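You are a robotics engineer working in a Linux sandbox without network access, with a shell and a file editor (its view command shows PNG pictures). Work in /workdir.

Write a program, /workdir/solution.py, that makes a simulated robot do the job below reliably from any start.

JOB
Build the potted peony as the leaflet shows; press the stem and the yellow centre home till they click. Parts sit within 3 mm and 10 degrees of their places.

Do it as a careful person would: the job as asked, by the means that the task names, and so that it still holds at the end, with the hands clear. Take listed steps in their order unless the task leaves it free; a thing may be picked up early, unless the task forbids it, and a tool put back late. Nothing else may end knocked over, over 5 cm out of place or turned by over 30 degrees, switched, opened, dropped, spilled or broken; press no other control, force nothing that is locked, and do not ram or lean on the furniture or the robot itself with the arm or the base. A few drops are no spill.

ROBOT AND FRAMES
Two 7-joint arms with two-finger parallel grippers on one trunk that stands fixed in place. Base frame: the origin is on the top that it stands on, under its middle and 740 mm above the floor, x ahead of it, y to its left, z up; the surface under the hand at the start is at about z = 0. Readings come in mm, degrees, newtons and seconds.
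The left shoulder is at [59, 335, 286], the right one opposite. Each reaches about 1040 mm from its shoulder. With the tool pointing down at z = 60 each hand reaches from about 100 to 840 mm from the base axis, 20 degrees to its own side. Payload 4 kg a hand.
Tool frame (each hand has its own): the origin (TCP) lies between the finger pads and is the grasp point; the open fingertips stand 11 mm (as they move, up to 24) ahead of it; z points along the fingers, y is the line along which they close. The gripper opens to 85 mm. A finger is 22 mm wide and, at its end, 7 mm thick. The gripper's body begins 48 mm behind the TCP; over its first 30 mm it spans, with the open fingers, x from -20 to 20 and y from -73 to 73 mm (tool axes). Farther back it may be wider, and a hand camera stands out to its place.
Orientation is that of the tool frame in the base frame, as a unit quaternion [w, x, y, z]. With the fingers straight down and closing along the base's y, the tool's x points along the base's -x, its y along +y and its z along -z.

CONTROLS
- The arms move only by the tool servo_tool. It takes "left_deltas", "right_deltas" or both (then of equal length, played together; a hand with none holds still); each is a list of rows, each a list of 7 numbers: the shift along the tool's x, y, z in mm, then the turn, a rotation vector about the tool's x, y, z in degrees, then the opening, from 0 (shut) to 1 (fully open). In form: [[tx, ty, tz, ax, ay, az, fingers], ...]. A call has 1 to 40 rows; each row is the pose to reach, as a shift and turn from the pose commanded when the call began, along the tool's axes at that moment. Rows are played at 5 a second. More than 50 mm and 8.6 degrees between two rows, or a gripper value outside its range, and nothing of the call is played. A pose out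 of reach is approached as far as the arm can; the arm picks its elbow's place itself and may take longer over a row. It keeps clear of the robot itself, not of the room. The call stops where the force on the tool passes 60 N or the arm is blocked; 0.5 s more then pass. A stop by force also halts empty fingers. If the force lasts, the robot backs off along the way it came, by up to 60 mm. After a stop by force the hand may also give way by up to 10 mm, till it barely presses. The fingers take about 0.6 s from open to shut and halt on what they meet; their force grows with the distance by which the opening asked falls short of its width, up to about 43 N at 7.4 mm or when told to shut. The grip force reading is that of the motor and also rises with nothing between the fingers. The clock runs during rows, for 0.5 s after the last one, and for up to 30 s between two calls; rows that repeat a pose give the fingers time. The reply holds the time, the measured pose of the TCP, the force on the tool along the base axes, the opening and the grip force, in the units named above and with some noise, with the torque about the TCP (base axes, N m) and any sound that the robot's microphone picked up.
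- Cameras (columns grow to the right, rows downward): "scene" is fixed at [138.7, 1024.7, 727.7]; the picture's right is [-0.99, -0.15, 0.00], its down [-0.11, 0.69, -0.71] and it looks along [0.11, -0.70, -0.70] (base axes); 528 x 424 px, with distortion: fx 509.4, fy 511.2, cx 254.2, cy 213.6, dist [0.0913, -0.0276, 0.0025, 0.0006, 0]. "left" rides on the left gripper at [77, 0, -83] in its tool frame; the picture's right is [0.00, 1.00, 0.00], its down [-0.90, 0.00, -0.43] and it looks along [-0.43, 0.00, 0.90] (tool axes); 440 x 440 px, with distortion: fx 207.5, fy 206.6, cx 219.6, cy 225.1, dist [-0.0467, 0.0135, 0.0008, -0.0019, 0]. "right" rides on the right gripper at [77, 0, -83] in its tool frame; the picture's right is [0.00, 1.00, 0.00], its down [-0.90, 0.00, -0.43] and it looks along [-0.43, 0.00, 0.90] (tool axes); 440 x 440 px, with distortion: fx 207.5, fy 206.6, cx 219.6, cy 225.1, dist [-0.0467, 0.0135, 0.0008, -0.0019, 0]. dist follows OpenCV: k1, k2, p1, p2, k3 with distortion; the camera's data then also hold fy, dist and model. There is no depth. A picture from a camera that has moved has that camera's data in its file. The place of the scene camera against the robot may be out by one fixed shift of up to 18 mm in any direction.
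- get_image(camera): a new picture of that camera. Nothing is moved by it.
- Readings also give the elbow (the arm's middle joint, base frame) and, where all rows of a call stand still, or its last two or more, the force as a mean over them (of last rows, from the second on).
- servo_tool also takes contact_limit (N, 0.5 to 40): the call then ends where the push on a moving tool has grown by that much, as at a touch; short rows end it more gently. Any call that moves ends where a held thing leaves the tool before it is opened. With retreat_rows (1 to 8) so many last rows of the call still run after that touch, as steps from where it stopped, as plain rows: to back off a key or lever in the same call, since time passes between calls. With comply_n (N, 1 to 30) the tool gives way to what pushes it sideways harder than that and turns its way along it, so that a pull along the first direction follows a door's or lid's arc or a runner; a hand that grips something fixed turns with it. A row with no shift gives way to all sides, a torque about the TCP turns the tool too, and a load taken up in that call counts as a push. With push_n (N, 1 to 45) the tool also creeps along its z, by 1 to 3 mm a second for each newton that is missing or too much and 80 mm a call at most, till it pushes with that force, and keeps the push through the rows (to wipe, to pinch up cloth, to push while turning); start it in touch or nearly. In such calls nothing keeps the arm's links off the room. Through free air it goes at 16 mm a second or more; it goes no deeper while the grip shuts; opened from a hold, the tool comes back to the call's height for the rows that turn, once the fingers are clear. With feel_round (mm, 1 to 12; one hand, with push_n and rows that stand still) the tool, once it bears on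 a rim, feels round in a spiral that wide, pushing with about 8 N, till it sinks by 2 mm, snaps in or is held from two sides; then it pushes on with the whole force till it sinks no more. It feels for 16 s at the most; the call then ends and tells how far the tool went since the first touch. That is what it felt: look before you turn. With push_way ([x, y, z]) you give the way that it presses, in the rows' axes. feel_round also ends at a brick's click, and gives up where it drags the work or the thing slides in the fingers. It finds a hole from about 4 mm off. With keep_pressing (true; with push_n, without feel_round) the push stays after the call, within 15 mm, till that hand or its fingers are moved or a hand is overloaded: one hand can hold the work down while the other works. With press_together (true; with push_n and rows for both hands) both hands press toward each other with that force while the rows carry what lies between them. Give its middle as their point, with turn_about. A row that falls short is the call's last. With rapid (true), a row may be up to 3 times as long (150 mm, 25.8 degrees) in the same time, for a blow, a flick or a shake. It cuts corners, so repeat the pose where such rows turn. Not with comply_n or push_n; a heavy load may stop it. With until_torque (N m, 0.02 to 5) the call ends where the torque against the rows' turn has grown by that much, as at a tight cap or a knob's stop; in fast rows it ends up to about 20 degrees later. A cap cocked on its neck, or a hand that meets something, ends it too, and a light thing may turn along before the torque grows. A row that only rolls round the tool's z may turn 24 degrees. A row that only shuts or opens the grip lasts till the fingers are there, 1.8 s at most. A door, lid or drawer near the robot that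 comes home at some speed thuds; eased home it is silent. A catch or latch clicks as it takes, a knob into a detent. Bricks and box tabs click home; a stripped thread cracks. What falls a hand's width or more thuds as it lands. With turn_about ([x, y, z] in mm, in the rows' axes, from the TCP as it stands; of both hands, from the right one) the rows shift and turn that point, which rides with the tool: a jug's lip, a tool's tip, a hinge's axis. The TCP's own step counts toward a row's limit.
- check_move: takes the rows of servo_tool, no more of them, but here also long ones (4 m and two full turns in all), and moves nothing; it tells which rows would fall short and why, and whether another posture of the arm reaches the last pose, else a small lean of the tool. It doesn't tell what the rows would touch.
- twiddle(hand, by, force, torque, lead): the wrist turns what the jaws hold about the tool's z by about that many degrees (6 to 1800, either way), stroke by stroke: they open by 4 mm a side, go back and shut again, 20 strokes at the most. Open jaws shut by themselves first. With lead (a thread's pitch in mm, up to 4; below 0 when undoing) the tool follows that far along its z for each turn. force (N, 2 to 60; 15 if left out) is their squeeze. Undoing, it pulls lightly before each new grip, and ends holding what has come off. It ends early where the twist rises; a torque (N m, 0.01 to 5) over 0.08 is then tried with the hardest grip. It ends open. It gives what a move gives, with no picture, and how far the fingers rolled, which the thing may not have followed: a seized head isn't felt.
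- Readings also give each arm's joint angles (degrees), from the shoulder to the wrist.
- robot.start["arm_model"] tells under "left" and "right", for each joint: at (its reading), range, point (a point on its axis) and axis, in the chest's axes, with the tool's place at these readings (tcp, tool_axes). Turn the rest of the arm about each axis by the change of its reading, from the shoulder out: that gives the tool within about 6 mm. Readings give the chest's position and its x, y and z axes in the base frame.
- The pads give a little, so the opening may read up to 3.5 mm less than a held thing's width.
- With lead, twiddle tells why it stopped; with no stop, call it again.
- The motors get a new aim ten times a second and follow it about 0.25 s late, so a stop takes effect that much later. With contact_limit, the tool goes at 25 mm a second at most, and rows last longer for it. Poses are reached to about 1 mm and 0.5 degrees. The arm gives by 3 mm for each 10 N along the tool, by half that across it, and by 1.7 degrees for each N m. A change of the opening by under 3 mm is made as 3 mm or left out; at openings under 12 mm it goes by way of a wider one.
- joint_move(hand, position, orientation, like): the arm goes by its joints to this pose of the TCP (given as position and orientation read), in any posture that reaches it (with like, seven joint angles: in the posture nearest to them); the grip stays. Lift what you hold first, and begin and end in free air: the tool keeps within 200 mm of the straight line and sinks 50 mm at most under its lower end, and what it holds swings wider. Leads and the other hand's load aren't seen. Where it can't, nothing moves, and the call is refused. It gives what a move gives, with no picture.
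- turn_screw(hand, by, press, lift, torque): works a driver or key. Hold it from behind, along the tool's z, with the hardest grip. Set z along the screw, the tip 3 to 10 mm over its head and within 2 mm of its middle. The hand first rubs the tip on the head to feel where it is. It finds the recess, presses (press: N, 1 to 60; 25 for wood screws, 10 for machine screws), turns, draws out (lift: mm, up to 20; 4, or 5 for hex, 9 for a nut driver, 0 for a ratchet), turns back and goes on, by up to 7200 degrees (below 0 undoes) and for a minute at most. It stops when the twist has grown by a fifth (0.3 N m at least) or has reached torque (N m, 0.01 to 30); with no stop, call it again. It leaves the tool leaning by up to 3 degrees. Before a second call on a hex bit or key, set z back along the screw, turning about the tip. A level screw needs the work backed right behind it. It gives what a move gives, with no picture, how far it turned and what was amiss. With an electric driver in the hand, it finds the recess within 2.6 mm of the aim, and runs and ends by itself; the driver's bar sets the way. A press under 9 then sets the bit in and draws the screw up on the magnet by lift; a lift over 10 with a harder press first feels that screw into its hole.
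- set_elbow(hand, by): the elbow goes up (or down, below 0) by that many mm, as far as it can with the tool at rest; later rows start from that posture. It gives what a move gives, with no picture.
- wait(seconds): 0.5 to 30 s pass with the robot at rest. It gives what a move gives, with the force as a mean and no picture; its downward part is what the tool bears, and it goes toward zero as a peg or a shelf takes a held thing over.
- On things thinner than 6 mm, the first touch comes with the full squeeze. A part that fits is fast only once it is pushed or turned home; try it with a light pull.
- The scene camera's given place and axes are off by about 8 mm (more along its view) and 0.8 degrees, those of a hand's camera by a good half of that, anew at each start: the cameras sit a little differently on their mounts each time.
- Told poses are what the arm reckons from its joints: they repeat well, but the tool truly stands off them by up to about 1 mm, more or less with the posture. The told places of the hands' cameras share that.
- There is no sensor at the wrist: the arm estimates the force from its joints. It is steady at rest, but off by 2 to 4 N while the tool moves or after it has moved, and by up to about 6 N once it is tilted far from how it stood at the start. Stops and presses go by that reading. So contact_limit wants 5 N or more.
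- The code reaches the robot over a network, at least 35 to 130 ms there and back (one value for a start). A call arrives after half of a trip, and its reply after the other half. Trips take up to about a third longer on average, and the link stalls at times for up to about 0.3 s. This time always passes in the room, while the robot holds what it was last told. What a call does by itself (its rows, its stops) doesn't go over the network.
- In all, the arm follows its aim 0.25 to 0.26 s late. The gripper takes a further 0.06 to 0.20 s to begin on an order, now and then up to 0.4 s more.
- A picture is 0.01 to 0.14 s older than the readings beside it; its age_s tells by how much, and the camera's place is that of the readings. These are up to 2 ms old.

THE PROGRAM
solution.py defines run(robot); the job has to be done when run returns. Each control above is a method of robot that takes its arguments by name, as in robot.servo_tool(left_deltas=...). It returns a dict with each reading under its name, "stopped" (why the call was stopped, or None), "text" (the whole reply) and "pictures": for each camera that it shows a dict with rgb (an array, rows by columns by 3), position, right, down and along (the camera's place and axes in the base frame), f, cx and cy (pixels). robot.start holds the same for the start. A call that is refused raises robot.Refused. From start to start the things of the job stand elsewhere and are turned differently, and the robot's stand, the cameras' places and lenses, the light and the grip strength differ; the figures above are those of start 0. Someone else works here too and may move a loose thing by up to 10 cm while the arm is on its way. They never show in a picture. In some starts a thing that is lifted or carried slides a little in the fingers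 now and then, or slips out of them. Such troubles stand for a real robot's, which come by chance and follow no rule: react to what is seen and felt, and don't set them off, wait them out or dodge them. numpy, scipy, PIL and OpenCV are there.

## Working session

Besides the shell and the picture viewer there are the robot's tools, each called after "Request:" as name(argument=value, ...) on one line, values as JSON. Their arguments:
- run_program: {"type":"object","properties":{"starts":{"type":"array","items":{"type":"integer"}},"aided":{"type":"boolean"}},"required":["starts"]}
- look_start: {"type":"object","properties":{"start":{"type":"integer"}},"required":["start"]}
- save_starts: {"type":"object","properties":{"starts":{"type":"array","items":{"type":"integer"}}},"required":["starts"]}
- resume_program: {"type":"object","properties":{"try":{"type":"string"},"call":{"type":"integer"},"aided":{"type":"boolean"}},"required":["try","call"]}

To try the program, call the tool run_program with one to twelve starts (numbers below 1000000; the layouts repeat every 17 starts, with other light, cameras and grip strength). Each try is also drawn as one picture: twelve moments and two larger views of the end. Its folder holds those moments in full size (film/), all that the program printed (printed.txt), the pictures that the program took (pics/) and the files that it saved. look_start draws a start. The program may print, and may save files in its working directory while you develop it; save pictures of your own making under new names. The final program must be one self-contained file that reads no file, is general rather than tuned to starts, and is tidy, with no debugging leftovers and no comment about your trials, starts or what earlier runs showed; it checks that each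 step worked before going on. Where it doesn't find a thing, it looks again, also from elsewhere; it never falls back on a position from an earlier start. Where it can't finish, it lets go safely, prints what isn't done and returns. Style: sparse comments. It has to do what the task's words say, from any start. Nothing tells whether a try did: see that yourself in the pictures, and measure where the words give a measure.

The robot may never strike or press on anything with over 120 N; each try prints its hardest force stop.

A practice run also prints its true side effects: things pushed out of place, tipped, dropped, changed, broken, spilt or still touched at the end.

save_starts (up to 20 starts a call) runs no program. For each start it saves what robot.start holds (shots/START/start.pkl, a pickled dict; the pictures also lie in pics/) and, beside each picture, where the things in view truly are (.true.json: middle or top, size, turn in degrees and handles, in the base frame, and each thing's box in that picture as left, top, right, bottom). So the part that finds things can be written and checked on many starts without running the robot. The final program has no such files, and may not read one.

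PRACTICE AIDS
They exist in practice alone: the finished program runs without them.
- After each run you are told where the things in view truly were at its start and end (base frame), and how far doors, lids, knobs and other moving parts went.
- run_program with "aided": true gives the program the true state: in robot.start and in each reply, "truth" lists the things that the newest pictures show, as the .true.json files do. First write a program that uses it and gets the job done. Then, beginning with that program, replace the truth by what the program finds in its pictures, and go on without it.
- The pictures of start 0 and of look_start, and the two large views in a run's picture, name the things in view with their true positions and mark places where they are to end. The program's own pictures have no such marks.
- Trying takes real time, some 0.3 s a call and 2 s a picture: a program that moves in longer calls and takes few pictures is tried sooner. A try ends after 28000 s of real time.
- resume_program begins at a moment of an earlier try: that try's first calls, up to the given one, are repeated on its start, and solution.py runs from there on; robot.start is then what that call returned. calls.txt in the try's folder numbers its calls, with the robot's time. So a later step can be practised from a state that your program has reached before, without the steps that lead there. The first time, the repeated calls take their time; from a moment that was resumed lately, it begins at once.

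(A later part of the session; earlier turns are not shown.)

```bash
cd /workdir; cat src/a_base.py src/a_parts.py src/b_arm.py
```

```text
"""Builds the potted peony with the left arm and its hand camera."""
from typing import NamedTuple

import cv2
import numpy as np
from scipy import ndimage
from scipy.optimize import least_squares, minimize
from scipy.spatial import cKDTree
from scipy.spatial.transform import Rotation

UP = np.array([0., 0., 1.])
CAMERA_AT = np.array([77., 0., -83.])
FOLDED = 262.   # the least distance from shoulder to wrist


def turn(axis, degrees):
    c, s = np.cos(np.radians(degrees)), np.sin(np.radians(degrees))
    if axis == 'z':
        return np.array([[c, -s, 0], [s, c, 0], [0, 0, 1]])
    return np.array([[c, 0, s], [0, 1, 0], [-s, 0, c]])


def tool(heading, tilt=0.):
    """Fingers down, their tips swung toward the heading by tilt; the camera trails."""
    return turn('z', heading) @ turn('y', 180 - tilt)


def tilt_of(R):
    return float(np.degrees(np.arctan2(-R[2, 0], -R[2, 2])))


def level(heading):
    return turn('z', heading)[:, 0]


def bearing(v):
    return np.degrees(np.arctan2(v[1], v[0]))


def wrap(angle, middle=0.):
    return (angle - middle + 180) % 360 - 180 + middle


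def at(xy, z):
    return np.array([xy[0], xy[1], z], float)


def apart(a, b):
    return float(np.hypot(a[0] - b[0], a[1] - b[1]))


def ramp(x, low, high):
    return np.clip((x - low) / (high - low), 0, 1)


def plane(middle, z, half, step):
    """A level grid of points; rows run along y, columns along x."""
    x, y = (np.arange(-round(h / step), round(h / step) + 1) * step for h in np.broadcast_to(half, 2))
    return np.stack(np.broadcast_arrays(middle[0] + x[None], middle[1] + y[:, None], float(z)), -1)


def radii(half, step):
    return np.hypot(*plane((0, 0), 0, half, step)[..., :2].transpose(2, 0, 1))


def circle(n):
    angles = np.arange(n) * 2 * np.pi / n
    return np.stack([np.cos(angles), np.sin(angles), 0 * angles], -1)


def finger_tip(opening):
    """How far the fingertips stand ahead of the TCP."""
    return float(np.interp(opening, [0, 17, 35, 55, 70, 85], [23.8, 23.5, 22.3, 19.5, 16., 11.]))


class Trouble(Exception):
    """A step did not work; it may be tried again."""


class Unfinished(Exception):
    """The job can't go on."""



class Thing(NamedTuple):
    name: str
    colour: str
    rim: tuple          # radius at which the colour ends, and the height there
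    size: tuple         # outer radius and height
    hub: float = 0.     # height of the hub's top
    redness: float = 0.
    grasp: tuple = ()   # tilt, height of the fingers' low corner, its distance from the axis, opening
    width: float = 17.  # between the fingers
    rests: tuple = ()   # for each way to lie: slant of the axis, where on the axis to grip, width there


POT = Thing('pot', 'green', (49, 78), (56, 84), 82)
BLOCK = Thing('stem holder', 'wood', (34, 34), (43, 34))
STEM = Thing('stem', 'green', (4, 0), (98, 195), width=8, rests=((91, 172, 8),))
PARTS = [Thing('large leaf ring', 'green', (57, 7), (74, 22), 22, 0, (35, 11, 3, 26), 17, ((180, 0, 17),)),
         Thing('stem sleeve', 'green', (9.5, 20), (9, 30), 30, 0, (35, 12, 6, 28), 17, ((90, 21, 17),)),
         Thing('small leaf ring', 'green', (41, 6), (53, 22), 22, 0, (30, 11, 3, 26), 17, ((180, 0, 17),)),
         Thing('calyx', 'green', (22, 26), (27, 30), 30, 0, (30, 25.5, 1, 24), 17, ((64, 26, 50), (180, 6, 17))),
         Thing('large petal ring', 'pink', (53, 21), (58, 26), 10, .26, (30, 4, 2, 22), 17, ((180, 22, 108),)),
         Thing('medium petal ring', 'pink', (47, 22), (50, 28), 10, .42, (30, 4, 2, 22), 17, ((180, 23, 95),)),
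         Thing('small petal ring', 'pink', (38, 22), (40, 28), 10, .6, (30, 4, 2, 22), 17, ((180, 23, 76),)),
         Thing('tiny petal ring', 'pink', (28, 20), (29, 24), 10, .71, (30, 7, 4, 66), 53, ((180, 19, 53),)),
         Thing('yellow centre', 'yellow', (12, 16), (12, 27), 0, 0, (30, 11, 6, 33), 23.5, ((82, 20, 23),))]
CENTRE = PARTS[-1]
STEM_GRIP, STEM_HANG = 175., 169.   # height of the grip in the holder, and the length below it
COLLAR, TIP = 94., 249.5            # heights on the planted stem
TABLE_MIDDLE, TABLE_HALF = np.array([330., 260.]), np.array([340., 560.])
TABLE_GRID = plane(TABLE_MIDDLE, 10, TABLE_HALF + 80, 3)
ROBOT = [[60, 330, 55, 330], [60, -330, 55, 400], [-20, 0, 70, 400]]
SURVEYS = [[(365, 690, 420, -90), (365, 510, 420, -95), (365, 330, 420, -110), (365, 150, 420, -130),
            (365, -30, 420, -150), (260, -70, 420, -180)],
           [(470, -60, 410, -170), (290, 30, 410, -175), (480, 200, 410, -140), (300, 480, 410, -120),
            (480, 560, 410, -100), (280, 700, 410, -60)]]


def solids(thing):
    """The thing as convex bodies: for each, the share that is filled and its points, with the foot as origin."""
    (rim, z), (radius, height) = thing.rim, thing.size
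    if thing is STEM:
        bodies = [(1, [(4, h) for h in np.linspace(0, height, 6)]), (1, [(8, 28), (8, 40)])]
    elif thing is CENTRE:
        bodies = [(1, [(10, 0), (10, 16), (12, 21), (9, 25), (4, 26.5)])]
    elif thing.redness:
        bodies = [(.4, [(radius, z), (radius - 2, height)]), (1, [(9, 0), (.7 * rim, .4 * z), (rim - 2, z)])]
    else:
        bodies = [(.3, [(radius, z - 1), (radius, z + 1)]), (.7, [(.7 * radius, z - 2), (.7 * radius, z + 2)]),
                  (1, [(8.5, 0), (8.5, height)])][0 if radius > 10 else 2:]
    return [(share, np.vstack([r * circle(24) + h * UP for r, h in profile])) for share, profile in bodies]



def hand_spheres(opening):
    """The hand without its fingertips, as rows of x, y, z and radius in the tool frame."""
    half = opening / 2
    rows = [[0, 0, -100, 42], [0, 0, -140, 45], [0, 0, -190, 48], [0, 0, -250, 48], [0, 0, -310, 52],
            [83, 0, -95, 21], [58, 0, -112, 14], [-46, 0, -108, 24], [60, 28, -148, 22], [60, -28, -148, 22]]
    for side in (-1, 1):
        rows += [[0, side * (half + 6), -5, 13], [0, side * (half * .8 + 22), -32, 18],
                 [0, side * (half * .3 + 42), -62, 20], [0, side * 18, -65, 22]]
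    return np.array(rows, float)


class Arm:
    """Motion of one arm. Obstacles are upright cylinders: rows of x, y, radius and top."""

    def __init__(self, robot, hand):
        self.robot, self.hand, self.reply = robot, hand, robot.start
        model = robot.start['arm_model'][hand]
        points = np.array(model['point']) + robot.start['chest position']
        self.shoulder = np.array([points[0, 0], points[0, 1], points[1, 2]])
        tcp = np.array(model['tcp']) + robot.start['chest position']
        self.links = [np.linalg.norm(a - b) for a, b in
                      ((points[1], points[3]), (points[3], points[5]), (points[5], tcp))]
        self.limits = np.array(model['range'], float)
        self.asked = 85.
        self.heard = ''
        self.wall = np.inf

    def read(self, name):
        return np.array(self.reply[f'{self.hand}_{name}'], float)

    @property
    def p(self):
        return self.read('position')

    @property
    def R(self):
        return Rotation.from_quat(np.roll(self.read('orientation'), -1)).as_matrix()

    @property
    def opening(self):
        return float(self.read('opening'))

    def note(self, reply):
        self.reply = reply
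        self.heard += ' '.join(line for line in reply['text'].split('\n') if line.startswith('heard'))
        return reply['stopped']

    def rows(self, rows, **options):
        rows = [[*map(float, row), self.asked / 85] for row in rows]
        try:
            return self.note(self.robot.servo_tool(**{self.hand + '_deltas': rows}, **options))
        except self.robot.Refused as refusal:
            raise Trouble(refusal) from None

    def play(self, poses, **options):
        """Goes through poses given in the base frame; returns why it stopped, if it did."""
        while poses:
            p0, R0 = self.p, self.R
            rows = []
            for p, R in poses[:40]:
                swing = Rotation.from_matrix(R0.T @ R).as_rotvec(degrees=True)
                if rows and np.linalg.norm(swing) > 60:
                    break
                rows.append([*R0.T @ (p - p0), *swing])
            poses = poses[len(rows):]
            stopped = self.rows(rows, **options)
            if stopped:
                return stopped
            self.raise_elbow()
            if poses and np.linalg.norm(poses[0][0] - self.p) > 70:
                return 'the arm falls short'
            poses[:1] = self.line(*poses[0], 46) if poses else []
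        return None

    def go(self, poses):
        stopped = self.play(poses)
        if stopped:
            raise Trouble(stopped)

    def line(self, p, R, step):
        p0, R0 = self.p, self.R
        swing = Rotation.from_matrix(R0.T @ (R0 if R is None else R)).as_rotvec()
        n = int(np.ceil(max(1, np.linalg.norm(p - p0) / step, np.degrees(np.linalg.norm(swing)) / 8.2)))
        return [(p0 + (p - p0) * k / n, R0 @ Rotation.from_rotvec(swing * k / n).as_matrix()) for k in range(1, n + 1)]

    def move(self, p, R=None, step=35.):
        self.go(self.line(p, R, step))

    def feel(self, p, R=None, step=4., force=6.):
        """Moves until it touches something; returns whether it did."""
        stopped = self.play(self.line(p, R, step), contact_limit=force)
        if stopped and 'left the tool' in stopped:
            raise Trouble(stopped)
        return bool(stopped)

    def press(self, most):
        """Pushes straight down in small steps until a snap is heard or the force is reached."""
        rest = self.read('wrist_force')[2]
        for _ in range(16):
            if 'snap' in self.heard or self.read('wrist_force')[2] - rest > most:
                break
            if self.rows([[*self.R.T @ (-1.8 * UP), 0, 0, 0]]):
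                break
        return 'snap' in self.heard

    def settle(self, p, R, within=.3):
        for _ in range(4):
            off = np.degrees(Rotation.from_matrix(self.R.T @ R).magnitude())
            if np.linalg.norm(self.p - p) < within and off < .3:
                return
            self.move(p, R)
        if np.linalg.norm(self.p - p) > 3:
            raise Trouble('the arm falls short')

    def grip(self, opening):
        self.asked = float(np.clip(opening, 0, 85))
        self.rows([[0] * 6] * 2)

    def posture(self, p, R):
        """Joint angles with the elbow upright, and how many degrees they keep from their limits."""
        upper, fore, hand = self.links
        wrist = p - hand * R[:, 2] - self.shoulder
        span = np.linalg.norm(wrist)
        cosine = (span ** 2 - upper ** 2 - fore ** 2) / (2 * upper * fore)
        if abs(cosine) > 1:
            return None, -90.
        bend = np.arccos(cosine)
        lean = np.arccos(wrist[2] / span) - np.arctan2(fore * np.sin(bend), upper + fore * np.cos(bend))
        M = (turn('z', bearing(wrist)) @ turn('y', np.degrees(lean + bend))).T @ R
        q = np.degrees([0, lean, 0, bend, np.arctan2(M[1, 2], M[0, 2]), np.arccos(np.clip(M[2, 2], -1, 1)),
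                        np.arctan2(-M[2, 1], M[2, 0])])
        q[0] = -bearing(wrist)
        room = np.minimum(q - self.limits[:, 0], self.limits[:, 1] - q)
        room[3] = min(2.5 * (self.limits[3, 1] - q[3]), q[3] - 20)
        room[5] = min(room[5], 2 * q[5] - 10)
        room[[0, 4, 6]] -= 15
        return q, float(room.min())

    def polar(self, p, R):
        azimuth = bearing(p - self.shoulder)
        heading = bearing(R[:, 1]) - 90
        return np.array([apart(p, self.shoulder), azimuth, p[2], wrap(heading - azimuth, -180), tilt_of(R)])

    def pose(self, polar):
        radius, azimuth, z, heading, tilt = polar
        return at(self.shoulder + radius * level(azimuth), z), tool(azimuth + heading, tilt)

    def elbow(self, q):
        return self.shoulder + self.links[0] * turn('z', -q[0]) @ turn('y', q[1]) @ UP

    def raise_elbow(self):
        """Brings the elbow back up where the tool's turns have swung it low."""
        q, _ = self.posture(self.p, self.R)
        sag = 0 if q is None else self.elbow(q)[2] - self.read('elbow')[2]
        if sag > 40:
            try:
                self.note(self.robot.set_elbow(hand=self.hand, by=sag))
            except self.robot.Refused:
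                pass

    def body(self, p, R, opening):
        """Centres and radii of spheres round the hand and the forearm."""
        spheres = hand_spheres(opening)
        centres, radii = spheres[:, :3] @ R.T + p, spheres[:, 3]
        q, _ = self.posture(p, R)
        if q is None:
            return centres, radii
        wrist = p - self.links[2] * R[:, 2]
        return np.vstack([centres, wrist + np.outer([.2, .4, .6], self.elbow(q) - wrist)]), np.r_[radii, 44, 44, 44]

    def clearance(self, p, R, obstacles, opening):
        centres, radii = self.body(p, R, opening)
        gaps = np.hypot(centres[:, None, 0] - obstacles[:, 0], centres[:, None, 1] - obstacles[:, 1]) - obstacles[:, 2]
        over = centres[:, None, 2] - obstacles[:, 3]
        distance = np.where((gaps < 0) & (over < 0), np.maximum(gaps, over),
                            np.hypot(np.maximum(gaps, 0), np.maximum(over, 0)))
        off_trunk = np.maximum(centres[:, 0] - radii, centres[:, 1] - 250) + 20
        return float(min((distance - radii[:, None]).min(), self.wall - (centres[:, 0] + radii).max(), off_trunk.min()))

    def off_wall(self, p, R):
        """The position, drawn back as far as the wall behind the table requires."""
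        centres, radii = self.body(p, R, 85)
        return p - [max((centres[:, 0] + radii).max() - self.wall, 0), 0, 0]

    def freed(self, p, R, obstacles, load=()):
        """The nearest position that is off the wall and above the obstacles."""
        p = self.off_wall(p, R)
        return p + max(self.lift_needed(p, R, obstacles, load), 0) * UP

    def lift_needed(self, p, R, obstacles, load=(), margin=18.):
        """How much higher the pose has to be for the hand and its load to clear the obstacles."""
        centres, radii = self.body(p, R, self.asked or self.opening)
        tips = [[0, side * (self.opening / 2 + 4), finger_tip(self.opening) - 9, 14] for side in (-1, 1)]
        more = np.array(tips + list(load))
        centres, radii = np.vstack([centres, more[:, :3] @ R.T + p]), np.r_[radii, more[:, 3]]
        gaps = np.hypot(centres[:, None, 0] - obstacles[:, 0], centres[:, None, 1] - obstacles[:, 1]) - obstacles[:, 2]
        reach = radii[:, None] + margin
        need = obstacles[:, 3] + np.sqrt(np.maximum(reach ** 2 - np.maximum(gaps, 0) ** 2, 0)) - centres[:, None, 2]
        lift = max(np.where(gaps < reach, need, -1e3).max(initial=0), (radii + margin - centres[:, 2]).max())
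        wrist = p - self.links[2] * R[:, 2] - self.shoulder
        if np.linalg.norm(wrist + lift * UP) < FOLDED:
            return np.sqrt(FOLDED ** 2 - wrist[0] ** 2 - wrist[1] ** 2) - wrist[2]
        return lift

    def route(self, a, b, middle_tilt, obstacles, load):
        """Polar poses from a to b over the obstacles, and the least room that the joints have on the way."""
        stops = [a, b] if middle_tilt is None else [a, np.r_[a[:4], middle_tilt], np.r_[b[:4], middle_tilt], b]
        path = [a]
        for c, d in zip(stops, np.diff(stops, axis=0)):
            n = max(np.hypot(d[0], np.radians(d[1]) * max(a[0], b[0])) / 20, np.hypot(d[1] + d[3], d[4]) / 4)
            path += list(c + d * np.linspace(0, 1, max(int(n), 1) + 2)[1:, None])
        path = np.array(path)
        path[1:-1] = [self.polar(self.off_wall(p, R), R) for p, R in map(self.pose, path[1:-1])]
        floor = np.array([c[2] + self.lift_needed(*self.pose(c), obstacles, load) for c in path])
        floor[0], floor[-1] = a[2], b[2]
        floor = np.maximum(floor, min(a[2], b[2]))
        path[:, 2] = np.minimum(np.maximum.accumulate(floor), np.maximum.accumulate(floor[::-1])[::-1])
        corners = [a]
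        for c, e in zip(path, path[1:]):
            z = max(c[2], e[2])
            corners += [np.r_[c[:2], z, c[3:]], np.r_[e[:2], z, e[3:]]]
        return np.array(corners + [b]), min(self.posture(*self.pose(c))[1] for c in corners[2:-1])

    def travel(self, p, R, obstacles, load=(), step=40.):
        """Swings round the shoulder to a pose, rising over whatever is in the way."""
        a, b = self.polar(self.p, self.R), self.polar(p, R)
        routes = []
        for middle_tilt in (None, 15, 0, 30):
            routes.append(self.route(a, b, middle_tilt, obstacles, load))
            if routes[-1][1] > 4:
                break
        corners = max(routes, key=lambda route: route[1])[0]
        e = np.diff(corners, axis=0)
        lengths = np.maximum(np.sqrt(e[:, 0] ** 2 + (np.radians(e[:, 1]) * corners[1:, 0]) ** 2 + e[:, 2] ** 2) / step,
                             np.hypot(e[:, 1] + e[:, 3], e[:, 4]) / 7.5)
        run = np.r_[0, np.cumsum(lengths + 1e-9)]
        marks = np.linspace(0, run[-1], int(np.ceil(run[-1])) + 1)[1:]
        self.go([self.pose([np.interp(m, run, column) for column in corners.T]) for m in marks])

    def untwist(self, R=None):
        """Takes the empty hand, in free air, back to the posture with the elbow upright if it has left that."""
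        joints, (upright, _) = self.read('joint angles'), self.posture(self.p, self.R)
        R = self.R if R is None else R
        q, room = self.posture(self.p, R)
        if room > 0 and (upright is None or abs(joints[2]) > 20 or np.abs(joints - upright).max() > 60):
            try:
                self.note(self.robot.joint_move(hand=self.hand, position=self.p.tolist(), like=q.tolist(),
                                                orientation=np.roll(Rotation.from_matrix(R).as_quat(), 1).tolist()))
            except self.robot.Refused:
                pass
```

```bash
cd /workdir; cat src/c_eye.py
```

```text
class Camera:
    """What holds for all pictures: the error of the camera's mount and the tint of the table."""

    def __init__(self):
        self.error = np.zeros(6)
        self.tint = np.zeros(2)
        self.sightings = []

    def balance(self, views):
        grid = plane((300, 250), 0, (200, 450), 10)
        self.tint = np.median(np.vstack([v.sample(v.chroma, grid)[v.sees(grid)] for v in views]), axis=0)

    def calibrate(self, sightings):
        """Fits the mount to spots of known height; each entry lists (view, spot) for one of them."""
        self.sightings += [[(v.told, v.told_axes, v.axes @ (spot - v.origin), spot[2]) for v, spot in group]
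                           for group in sightings if len(group) > 1]

        def misses(error):
            out, swing = [error / [4, 4, 5, .5, .5, .5]], Rotation.from_rotvec(error[3:], degrees=True).as_matrix()
            for group in self.sightings:
                origins = np.array([told + error[:3] @ axes for told, axes, _, _ in group])
                rays = np.array([local @ swing @ axes for _, axes, local, _ in group])
                rays *= (group[0][3] - origins[:, 2:]) / rays[:, 2:]
                spots, noise = origins + rays, .25 + np.linalg.norm(rays, axis=1) / 700
                out.append(((spots - np.average(spots, 0, noise ** -2))[:, :2] / noise[:, None]).ravel())
            return np.concatenate(out)

        self.error = least_squares(misses, self.error, loss='soft_l1', f_scale=1.5).x


class View:
    """One picture of the hand camera."""

    def __init__(self, camera, picture, p, R, opening):
        self.camera, self.p, self.R, self.opening = camera, p, R, opening
        self.told = np.array(picture['position'], float)
        self.told_axes = np.array([picture[k] for k in ('right', 'down', 'along')], float)
        self.focal = np.array([picture['f'], picture['fy']])
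        self.middle = np.array([picture['cx'], picture['cy']])
        self.dist = np.array(picture['dist'], float)
        rgb = picture['rgb'].astype(np.float32)
        self.grey = cv2.GaussianBlur(rgb.mean(axis=2), (0, 0), .6)
        logs = np.log(cv2.GaussianBlur(rgb, (0, 0), .8) + 4)
        self.chroma = logs[..., ::2] - logs[..., 1:2]
        self.rgb, self.colours = rgb, {}

    @property
    def origin(self):
        return self.told + self.camera.error[:3] @ self.told_axes

    @property
    def axes(self):
        return Rotation.from_rotvec(self.camera.error[3:], degrees=True).as_matrix() @ self.told_axes

    def distort(self, flat):
        k1, k2, p1, p2, k3 = self.dist
        x, y = flat[..., 0], flat[..., 1]
        r = np.minimum(x * x + y * y, 3)
        gain = 1 + r * (k1 + r * (k2 + r * k3))
        return np.stack([x * gain + 2 * p1 * x * y + p2 * (r + 2 * x * x),
                         y * gain + 2 * p2 * x * y + p1 * (r + 2 * y * y)], -1)

    def project(self, points):
        local = (points - self.origin) @ self.axes.T
        return self.distort(local[..., :2] / np.maximum(local[..., 2:], 1)) * self.focal + self.middle

    def ray(self, pixels):
        flat = seen = (pixels - self.middle) / self.focal
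        for _ in range(5):
            flat = flat + seen - self.distort(flat)
        return np.concatenate([flat, np.ones_like(flat[..., :1])], -1) @ self.axes

    def hit(self, pixels, z):
        ray = self.ray(pixels)
        return self.origin + ray * (z - self.origin[2]) / ray[..., 2:]

    def sees(self, points):
        """Whether the points lie in the picture and above the fingertips' row."""
        local = (points - self.origin) @ self.axes.T
        pixels = self.project(points)
        return ((local[..., 1] < .13 * local[..., 2]) & (local[..., 2] > 20) & (pixels[..., 1] > 1)
                & (pixels[..., 0] > 1) & (pixels[..., 0] < self.grey.shape[1] - 2))

    def sample(self, image, points):
        pixels = self.project(points).astype(np.float32)
        rows = pixels.reshape(-1, pixels.shape[-2], 2)
        values = cv2.remap(image, rows, None, cv2.INTER_LINEAR, borderMode=cv2.BORDER_REPLICATE)
        return values.reshape(pixels.shape[:-1] + image.shape[2:])

    def colour(self, name):
        """How surely each pixel has that colour, from 0 to 1; or its redness or its strength of colour."""
        if not self.colours:
            red, blue = (self.chroma - self.camera.tint.astype(np.float32)).transpose(2, 0, 1)
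            hue, strength = np.degrees(np.arctan2(blue, red)), np.hypot(red, blue)

            def within(low, high):
                return ramp(hue, low - 4, low + 4) * ramp(hue, high + 4, high - 4)

            glare = .7 * ramp(self.rgb[..., 0], 244, 252)
            self.colours = {'pink': np.maximum(within(4, 75) * ramp(red + blue, .06, .16), glare * (blue > -.08)),
                            'green': within(-160, -100) * ramp(-red - blue, .15, .45),
                            'yellow': within(-95, -70) * ramp(strength, .4, .8),
                            'clay': within(-44, -16) * ramp(strength, .2, .45),
                            'wood': within(-90, -48) * ramp(strength, .1, .22) * ramp(strength, .9, .7),
                            'redness': red, 'strength': strength}
        return self.colours[name]


def mosaic(views, colour, grid):
    """The colour on a grid as the views agree on it, and where any of them sees the grid."""
    total, weight = 0., 0.
    for view in views:
        steep = (view.origin[2] - grid[..., 2]) / np.linalg.norm(grid - view.origin, axis=-1)
        share = view.sees(grid) * steep ** 8
        total, weight = total + share * view.sample(view.colour(colour), grid), weight + share
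    return (total / (weight + 1e-9)).astype(np.float32), weight > 1e-4
```

```bash
cd /workdir; cat src/d_find.py
```

```text
def find_hole(view, guess, reach):
    """The middle of a hub's or the socket's top near a guess, and its contrast; None if there is none."""
    step = .5
    grid = plane(guess, guess[2], reach + 10, step)
    shade = np.log(view.sample(view.grey, grid) + 8)
    disc = plane((0, 0), 0, 8, step)
    r, angle = radii(8, step), np.arctan2(disc[..., 1], disc[..., 0])

    def mean(region):
        return cv2.filter2D(shade, -1, (region / region.sum()).astype(np.float32))

    sectors = np.sort([mean((r > 5.5) & (r < 7.6) & (np.cos(angle - a) > .9)) for a in np.arange(8) * np.pi / 4], axis=0)
    contrast = (sectors[:2].mean(axis=0) - mean(r < 3.2)) * (radii(reach + 10, step) < reach) * view.sees(grid)
    best = np.unravel_index(contrast.argmax(), contrast.shape)
    if contrast[best] < .12:
        return None, 0.
    spot, ways, steps = grid[best], circle(32), np.arange(2, 11.5, .25)
    for _ in range(3):
        slope = np.gradient(view.sample(view.grey, spot + ways[:, None] * steps[:, None]), axis=1)
        rows, lengths = [], []
        for k, (radius, edge) in enumerate(((4.7, slope), (8.5, np.abs(slope)))):
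            weight = np.maximum(edge, 0) ** 2 * np.exp(-((steps - radius) / 1.6) ** 4) + 1e-9
            trust = np.minimum(np.sqrt(weight.sum(axis=1) / np.median(weight.sum(axis=1))), 1)
            rows.append(np.c_[ways[:, :2], np.tile([k == 0, k == 1], (32, 1))] * trust[:, None])
            lengths.append(weight @ steps / weight.sum(axis=1) * trust)
        A, b = np.vstack(rows), np.concatenate(lengths)
        spot = spot + at(least_squares(lambda x: A @ x - b, [0, 0, 4.7, 8.5], loss='soft_l1', f_scale=.3).x, 0)
    return spot, float(contrast[best])


def likeness(views, thing, middle, half, step=2.5):
    """A grid, and at each of its points how much the views look like the thing standing there."""
    radius, z = thing.rim
    outer = radius * (1.3 if thing in PARTS[:3:2] else 1.1) + 4
    grid = plane(middle, z, np.add(half, outer + 12), step)
    r = radii(outer + 12, step)
    colour, seen = mosaic(views, thing.colour, grid)

    def mean(image, low, high):
        kernel = ((r >= low) & (r <= high)).astype(np.float32)
        share = cv2.filter2D(seen.astype(np.float32), -1, kernel / kernel.sum())
        return cv2.filter2D(image * seen, -1, kernel / kernel.sum()) / np.maximum(share, .4)

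    inner = .85 * radius
    score = mean(colour, min(14, inner - 12), inner) - mean(colour, outer, outer + 12)
    score = score - .8 * np.abs(mean(colour, inner, 2 * radius - inner) - .5)
    if thing is POT:
        score = (score + mean(mosaic(views, 'clay', grid)[0], 50, 54)) / 1.7
    if thing is BLOCK:
        score = .8 * score + .3 * mean(mosaic(views, 'green', grid)[0], 0, 8)
    if thing.redness:
        redness = np.clip(mean(mosaic(views, 'redness', grid)[0], 14, 21), .22, .75)
        score = score - 2.5 * np.maximum(np.abs(redness - thing.redness) - .04, 0)
    near = (np.abs(grid[..., :2] - middle[:2]) <= half).all(axis=-1)
    return grid, np.where(seen & near, score, -1)


def steepest(views, point):
    seeing = [v for v in views if v.sees(point[None])[0]]
    return sorted(seeing, key=lambda v: apart(v.origin, point) / (v.origin[2] - point[2]))


def candidates(views, thing, middle, half, taken=()):
    """Places where the thing may stand, the likeliest first, each with its score."""
    grid, score = likeness(views, thing, middle, half)
    for x, y, radius in taken:
        score[np.hypot(grid[..., 0] - x, grid[..., 1] - y) < radius] = -1
    peaks = np.argwhere((score == ndimage.maximum_filter(score, 9)) & (score > .3))
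    found = []
    for peak in sorted(map(tuple, peaks), key=lambda k: -score[k])[:5]:
        place, value = grid[peak], float(score[peak])
        if thing.hub:
            hole, contrast = find_hole(steepest(views, place)[0], at(place, thing.hub), 12)
            value += min(contrast, .5) - .5
            place = place if hole is None else hole
        found.append((value, place[:2]))
    return sorted(found, key=lambda c: -c[0])


def find_things(views, things, middle, half, taken=()):
    """The places of those things that show in the views."""
    places, taken = {}, list(taken)
    for group in ([t for t in things if t not in PARTS], [t for t in things if t in PARTS]):
        offers = [(value, place, t) for t in group for value, place in candidates(views, t, middle, half, taken)]
        for value, place, thing in sorted(offers, key=lambda offer: -offer[0]):
            if value > .4 and thing not in places and all(apart(place, t) > t[2] for t in taken):
                places[thing] = place
                taken.append([*place, .8 * thing.size[0]])
    return places


def find_leaflets(views):
    """Obstacles for the leaflets: sheets that face the robot and lean back, found where the views agree on them."""
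    ys, zs, feet = np.arange(-700, 900, 4.), np.arange(20, 200, 4.), np.arange(400, 660, 4.)
    shades = [np.log(v.grey + 8) for v in views]
    details = [cv2.GaussianBlur(s, (0, 0), 1) - cv2.GaussianBlur(s, (0, 0), 4) for s in shades]
    fits = []
    for foot in feet:
        sheet = np.stack(np.broadcast_arrays(foot + zs[:, None] / 2, ys[None], zs[:, None]), -1)
        seen = [(v.sample(d, sheet), v.sees(sheet)) for v, d in zip(views, details)]
        sums = sum((first & second) * np.array([a * b, (a * a + b * b) / 2, np.ones_like(a)])
                   for (a, first), (b, second) in zip(seen, seen[1:]))
        alike, total, shown = ndimage.uniform_filter1d(sums.mean(axis=1), 10)
        fits.append(alike / (total + 3e-4) - .3 * np.minimum(shown, 1))
    fits = ndimage.uniform_filter1d(ndimage.maximum_filter1d(fits, 3, axis=0), 106, mode='constant')
    obstacles = []
    for _ in range(2):
        i, j = np.unravel_index(fits.argmax(), fits.shape)
        if fits[i, j] > .06:
            obstacles += [[feet[i] + 18 + back, ys[j] + side, 26, min(275, 2 * back + 30)]
                          for back in range(0, 170, 20) for side in np.linspace(-235, 195, 15)]
        fits[:, np.abs(ys - ys[j]) < 400] = -1
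        fits[np.abs(feet - feet[i]) > 40] = -1
    return obstacles


def stem_likeness(view, spots, heights):
    """How much a green bar as wide as the stem shows above each spot."""
    out = spots - view.origin * [1, 1, 0]
    across = np.cross(UP, out) / np.linalg.norm(out, axis=-1, keepdims=True)
    points = spots[..., None, :] + heights[:, None] * UP
    middle, *sides = (view.sample(view.colour('green'), points + d * across[..., None, :]) for d in (0, -7.5, 7.5))
    return (view.sees(points) * (middle - .4 * sum(sides))).mean(axis=-1)


def find_stem(views, guess, heights, reach):
    """Where the upright stem stands at these heights, from views to both sides of it; None if it isn't seen."""
    grid = plane(guess, 0, reach, 1.5).reshape(-1, 1, 3)
    scores = np.array([stem_likeness(view, grid, heights)[:, 0] for view in views])
    best = (scores.min(axis=0) + scores.mean(axis=0)).argmax()
    if scores[:, best].min() < .15 or scores[:, best].mean() < .35:
        return None
    spot, steps = grid[best, 0], np.arange(-8, 8.1, .25)
    for _ in range(2):
        normals, offsets = [], []
        for view in views:
            across = np.cross(UP, spot - view.origin) / apart(spot, view.origin)
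            strip = view.sample(view.rgb, spot + heights[:, None, None] * UP + steps[:, None] * across)
            edges = np.linalg.norm(ndimage.gaussian_filter1d(strip, 2, axis=1, order=1), axis=2)
            edges = (edges / (edges.max(axis=1, keepdims=True) + 1)).mean(axis=0)
            pairs = (edges[:-32] * edges[32:]) ** 3
            normals.append(across[:2])
            offsets.append(pairs @ steps[16:-16] / (pairs.sum() + 1e-12))
        spot = spot + at(np.linalg.lstsq(np.array(normals), np.array(offsets), rcond=.05)[0], 0)
    return spot[:2]


def find_centre(view, guess):
    """The foot of the upright yellow centre, by matching its outline to the yellow blob near a guess."""
    foot = guess
    labels = ndimage.label(ndimage.binary_closing(view.colour('yellow') > .5, iterations=2))[0]
    column, row = view.project(foot + 13 * UP).round().astype(int).clip(0, len(labels) - 1)
    if not labels[row, column]:
        return None
    pixels = np.argwhere(labels == labels[row, column])[:, None, ::-1] + .5 * circle(4)[:, :2]
    blob = cv2.moments(cv2.convexHull(pixels.reshape(-1, 2).astype(np.float32)))
    for _ in range(3):
        model = cv2.moments(cv2.convexHull(view.project(foot + solids(CENTRE)[0][1]).astype(np.float32)))
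        if not .6 < blob['m00'] / model['m00'] < 1.35:
            return None
        seen, expected = (view.hit(np.array([m['m10'], m['m01']]) / m['m00'], foot[2] + 13) for m in (blob, model))
        foot = foot + seen - expected
    return foot


def find_axis(view, thing, guess, reach):
    """Where exactly an upright thing stands, or None."""
    if thing is CENTRE:
        return find_centre(view, at(guess, 0))
    hole, contrast = find_hole(view, at(guess, thing.hub), reach)
    return hole if contrast > .17 else None


def find_clutter(views, known):
    """Low obstacles for whatever else has a colour."""
    grid = plane(TABLE_MIDDLE, 25, np.add(TABLE_HALF, 100), 5)
    coloured = ndimage.binary_opening(mosaic(views, 'strength', grid)[0] > .2, iterations=2)
    coloured = ndimage.binary_closing(coloured, iterations=3)[::5, ::5]
    return [[x, y, 22, 60] for x, y, _ in grid[::5, ::5][coloured] if all(apart((x, y), k) > k[2] + 40 for k in known)]


def fill(image, pixels, value):
    hull = cv2.convexHull((np.clip(pixels, -3000, 3000) * 16).astype(np.int32))
    cv2.fillConvexPoly(image, hull, value, cv2.LINE_AA, 4)


def unexplained(view, colour, known):
    """The pixels that no known thing covers, and how surely each of them has the colour."""
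    free = np.full(view.grey.shape, 255, np.uint8)
    for x, y, radius, top in known:
        rings = np.vstack([at((x, y), z) + (radius + 3) * circle(10) for z in (0, top)])
        if ((rings - view.origin) @ view.axes[2]).min() > 40:
            fill(free, view.project(rings), 0)
    free = (free > 128).astype(np.float32)
    return free, (free * view.colour(colour)).astype(np.float32)


def colour_map(views, colour, known):
    """Where on TABLE_GRID the colour shows apart from the known things."""
    total, weight = 0., 1e-3
    for view in views:
        share = view.sees(TABLE_GRID) * (view.origin[2] / np.linalg.norm(TABLE_GRID - view.origin, axis=-1)) ** 6
        free, shown = (view.sample(image, TABLE_GRID) for image in unexplained(view, colour, known))
        total, weight = total + share * shown, weight + share * free
    return ndimage.binary_dilation(total / weight > .4)


def find_strays(views, thing, known, background):
    """Places of new patches of the thing's colour and about its size."""
    labels, count = ndimage.label(colour_map(views, thing.colour, known) & ~ndimage.binary_dilation(background, iterations=2))
    patches = [TABLE_GRID[labels == k + 1] for k in range(count)]
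    usual = 2500 if thing is STEM else 2.5 * (thing.size[0] + 7) ** 2
    return [patch.mean(axis=0)[:2] for patch in patches if .25 < 9 * len(patch) / usual < 3]


class Rest(NamedTuple):
    """How a thing lies: the table point under its middle, and the bearing and slant of its axis."""
    thing: Thing
    place: np.ndarray
    toward: float
    slant: float

    @property
    def way(self):
        return min(self.thing.rests, key=lambda way: abs(way[0] - self.slant))

    def located(self, points):
        axes = turn('z', self.toward) @ turn('y', self.slant)
        lowest = min((body @ axes[2]).min() for _, body in solids(self.thing))
        return points @ axes.T + at(self.place - axes[:2, 2] * self.thing.size[1] / 2, -lowest)


def find_rest(views, thing, place, known):
    """How the thing lies near a place, by matching its shape to the views; None if it isn't there."""
    bodies, windows = solids(thing), []
    for view in views:
        free, colour = unexplained(view, thing.colour, known)
        if thing.redness:
            colour = np.maximum(colour, ndimage.binary_fill_holes(colour > .5))
        near = np.zeros(free.shape, np.uint8)
        fill(near, view.project(np.vstack([at(place, z) + (thing.size[0] + 30) * circle(16) for z in (0, 30)])), 1)
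        x, y, w, h = cv2.boundingRect(near)
        if w * h:
            rows, columns = np.mgrid[y:y + h, x:x + w]
            weight = (free * near)[y:y + h, x:x + w] * view.sees(view.hit(np.stack([columns, rows], -1), 0))
            windows.append((view, np.array([x, y]), colour[y:y + h, x:x + w], weight))
    whole = sum((weight * colour ** 2).sum() for _, _, colour, weight in windows)
    if whole < 100:
        return None

    def misfit(x, slant):
        rest, total = Rest(thing, x[:2], x[2], slant + x[3]), 0.
        placed = [(share, rest.located(points)) for share, points in bodies]
        for view, corner, colour, weight in windows:
            shape = np.zeros(colour.shape, np.uint8)
            for share, points in placed:
                fill(shape, view.project(points) - corner, 255 * share)
            total += (weight * (shape / 255 - colour) ** 2).sum()
        return total / whole + (x[3] * thing.size[1] / 2500) ** 2

    def fitted(x, slant, steps):
        result = minimize(misfit, x, (slant,), method='Nelder-Mead',
                          options={'initial_simplex': x + np.eye(5, 4) * steps, 'xatol': .2, 'fatol': .001})
        return result.fun, slant, list(result.x)

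    middle = np.mean([view.hit(corner + ndimage.center_of_mass(weight * colour)[::-1], 12)[:2]
                      for view, corner, colour, weight in windows if (weight * colour).sum() > 20], axis=0)
    fits = []
    for slant in [way[0] for way in thing.rests] + ([] if thing is STEM else [0]):
        starts = [np.r_[middle, toward, 0] for toward in range(0, 360, 10 if slant % 180 else 360)]
        fits += [fitted(x, slant, [6, 6, 10, 0]) for x in sorted(starts, key=lambda x: misfit(x, slant))[:6]]
    value, slant, x = min(fitted(np.array(x), slant, [3, 3, 4, 4]) for _, slant, x in sorted(fits)[:3])
    if value > .5:
        return None
    rest = Rest(thing, np.array(x[:2]), x[2], slant + x[3])
    if thing.name.endswith('leaf ring'):
        discs = [plane(rest.place, z, thing.size[0], 1) for z in (thing.rim[1] + 1, thing.hub - thing.rim[1] - 1)]
        spreads = [np.std([view.sample(view.colour('green'), disc) for view in views], axis=0).mean() for disc in discs]
        rest = rest._replace(slant=180 * np.argmin(spreads))
    if rest.slant > 160 and thing.hub:
        holes = [find_hole(view, at(rest.place, thing.size[1]), 10) for view in views]
        rest = rest._replace(slant=180, place=np.mean([h[:2] for h, contrast in holes if contrast > .2] or [rest.place], axis=0))
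    return rest


def surface(view, thing, foot, pixels):
    """For each pixel, the point of its ray that comes nearest to the upright part, and how near."""
    radius, z = thing.rim
    line = np.linspace(0, 1, 30)[:, None]
    if thing.redness:
        sheet = np.c_[9 + line * (thing.size[0] - 9), 2 + line ** 2 * (thing.size[1] - 3)]
    else:
        sheet = np.c_[line * thing.size[0], np.full(30, z)]
    hub = np.c_[np.full(30, 0 if thing.hub else 2), line * (thing.hub or thing.size[1])]
    depths = np.linalg.norm(foot - view.origin) + np.arange(-90, 80, 1.5)
    rays = view.ray(pixels)
    points = view.origin + depths[:, None] * (rays / np.linalg.norm(rays, axis=1, keepdims=True))[:, None]
    flat = np.stack([np.hypot(*(points - foot)[..., :2].T).T, (points - foot)[..., 2]], -1)
    gaps = np.minimum(cKDTree(sheet).query(flat)[0] + .5, np.maximum(cKDTree(hub).query(flat)[0] - 9.5, 0) + 1
                      + cKDTree(hub).query(flat)[0] / 100)
    return points[np.arange(len(points)), gaps.argmin(axis=1)], gaps.min(axis=1)


def lookup(image, pixels):
    return cv2.remap(image, pixels.astype(np.float32), None, cv2.INTER_CUBIC, borderMode=cv2.BORDER_REPLICATE)


def nearest_edges(view, pixels, inward):
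    """The pixels, shifted across the outline onto the sharpest change of colour."""
    steps = np.arange(-3, 3.1, .25)
    strips = lookup(cv2.GaussianBlur(view.rgb, (0, 0), .7), pixels[:, None] + steps[:, None] * inward[:, None])
    change = np.linalg.norm(ndimage.gaussian_filter1d(strips, 1.5, axis=1, order=1), axis=2) * np.exp(-(steps / 3) ** 4)
    weight = (change / (change.max(axis=1, keepdims=True) + 1e-6)) ** 4 + 1e-9
    return pixels + inward * (weight @ steps / weight.sum(axis=1))[:, None]


class Hold:
    """How a part sits in the fingers, followed by its outline from the picture taken at the grip."""

    def __init__(self, view, thing, foot):
        self.thing, self.slide, self.width = thing, np.zeros(5), view.opening
        self.tilt = tilt_of(view.R)
        p, R, half = view.p, view.R, view.opening / 2
        self.start, self.upright = R.T @ (foot - p) * [1, 0, 1], R.T @ UP
        foot = p + R @ self.start
        self.middle = self.start + self.upright * thing.grasp[1]
        self.load = [[*self.start + R.T @ (14 * UP + max(thing.size[0] - 16, 0) * way), 16] for way in circle(12)]
        self.clear = np.ones_like(view.grey)
        for side in (-1, 1):
            for wide, tip in ((9, finger_tip(2 * half) + 1), (24, 3)):
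                box = np.array([[x, side * (half + y), z] for x in (-12, 12) for y in (-1, wide) for z in (-30, tip)])
                cv2.fillConvexPoly(self.clear, cv2.convexHull(view.project(box @ R.T + p).round().astype(np.int32)), 0)
        self.clear = ndimage.minimum_filter(self.clear, 3)
        colour = cv2.GaussianBlur(view.colour(thing.colour), (0, 0), .8)
        slope = np.stack(np.gradient(colour)[::-1], -1)
        steep = np.linalg.norm(slope, axis=-1)
        rows, columns = np.nonzero((np.abs(colour - .5) < .7 * steep) & (steep > .09) & (self.clear > 0))
        inward = slope[rows, columns] / steep[rows, columns, None]
        pixels = nearest_edges(view, nearest_edges(view, np.c_[columns, rows], inward), inward)
        points, gaps = surface(view, thing, foot, pixels)
        self.points, self.inward = (points[gaps < 4] - p) @ R, inward[gaps < 4]

    def moved(self, points, slide):
        """Slide: shift in the tool's axes, swing between the pads and spin round the hub."""
        swing = turn('y', slide[3]) @ Rotation.from_rotvec(self.upright * slide[4], degrees=True).as_matrix()
        return (points - self.middle) @ swing.T + self.middle + slide[:3]

    def pixels(self, view, slide):
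        return view.project(self.moved(self.points, slide) @ view.R.T + view.p)

    def contrast(self, image, pixels, gap):
        inside, outside, clear = lookup(image, pixels + gap * self.inward * [[[1]], [[-1]], [[0]]])
        return (inside - outside) * lookup(self.clear, pixels[None])[0]

    def follow(self, views):
        """Updates the slide; returns how well the outline fits."""
        usual = np.array([2.5, 1, 2.5, 4, 7])

        def misfit(slide, blur):
            return np.sum((slide / usual) ** 2) / 250 - np.mean(
                [self.contrast(image, self.pixels(v, slide), 1.2 * blur).mean() for v, image in zip(views, images[blur])])

        images = {b: [cv2.GaussianBlur(v.colour(self.thing.colour), (0, 0), b) for v in views] for b in (1, 3)}
        tries = []
        for first in [self.slide] + [[0, 0, 0, swing, spin] for swing in (-6, 6) for spin in (-14, 0, 14)]:
            for blur in (3, 1):
                result = minimize(misfit, first, (blur,), method='Powell',
                                  options={'xtol': .1, 'ftol': .01, 'direc': np.diag(usual) / 3})
                first = result.x
            tries.append(result)
        slide = min(tries, key=lambda result: result.fun).x
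        for _ in range(3):
            pixels = [self.pixels(v, slide) for v in views]
            edges = [nearest_edges(v, px, self.inward) for v, px in zip(views, pixels)]
            trust = [ramp(self.contrast(image, px, 2.5), .2, .6) for image, px in zip(images[1], edges)]

            def misses(x):
                gaps = np.concatenate([t * (((self.pixels(v, x[:5]) - e) * self.inward).sum(axis=1) - x[5])
                                       for v, e, t in zip(views, edges, trust)])
                return np.r_[np.tanh(gaps / 1.2) * 1.2 / .4 / np.sqrt(8 * len(views)), x[:5] / usual, x[5] / .3]

            slide = least_squares(misses, np.r_[slide, 0]).x[:5]
        if misfit(slide, 1) < misfit(self.slide, 1) - .06:
            change = np.linalg.norm(self.moved(self.start, slide) - self.foot) + abs(slide[3] - self.slide[3]) / 4
            self.slide = self.slide + ramp(change, 1, 3) * (slide - self.slide)
        return -misfit(self.slide, 1)

    @property
    def foot(self):
        return self.moved(self.start, self.slide)


def stack_top(view, axis, heights):
    """For each height, how clearly a hub's light top shows there over its darker side, round the stem."""
    toward = bearing(view.origin[:2] - axis)

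    def shade(radius, rises, spread):
        ring = np.array([radius * level(toward + a) + rise * UP for a in np.linspace(-spread, spread, 7) for rise in rises])
        return np.log(view.sample(view.grey, at(axis, 0) + heights[:, None, None] * UP + ring) + 8).mean(axis=1)

    top = shade(6.4, [0], 100)
    return np.minimum(top - shade(8.5, [-3, -5], 45), 2 * (top - shade(4, [4, 7], 30)) + .1)


def stem_foot(view):
    """The foot of the held stem in the tool frame, from where its green ends."""
    swings = np.radians(np.arange(18, -25, -.1))
    arc = STEM_HANG * np.c_[np.sin(swings), 0 * swings, np.cos(swings)]
    sides = np.arange(-9, 9.1, .5)
    green = view.sample(view.colour('green'), (arc[:, None] + sides[:, None] * [0, 1, 0]) @ view.R.T + view.p)
    bare = np.nonzero(ndimage.uniform_filter1d(green, 5, axis=1)[:, 10:-10].max(axis=1) < .45)[0]
    if not len(bare) or bare[-1] > len(swings) - 50:
        return None
    end = green[bare[-1]:bare[-1] + 40].sum(axis=0) ** 2
    return arc[bare[-1]] + [-1.2, end @ sides / end.sum(), 0]
```

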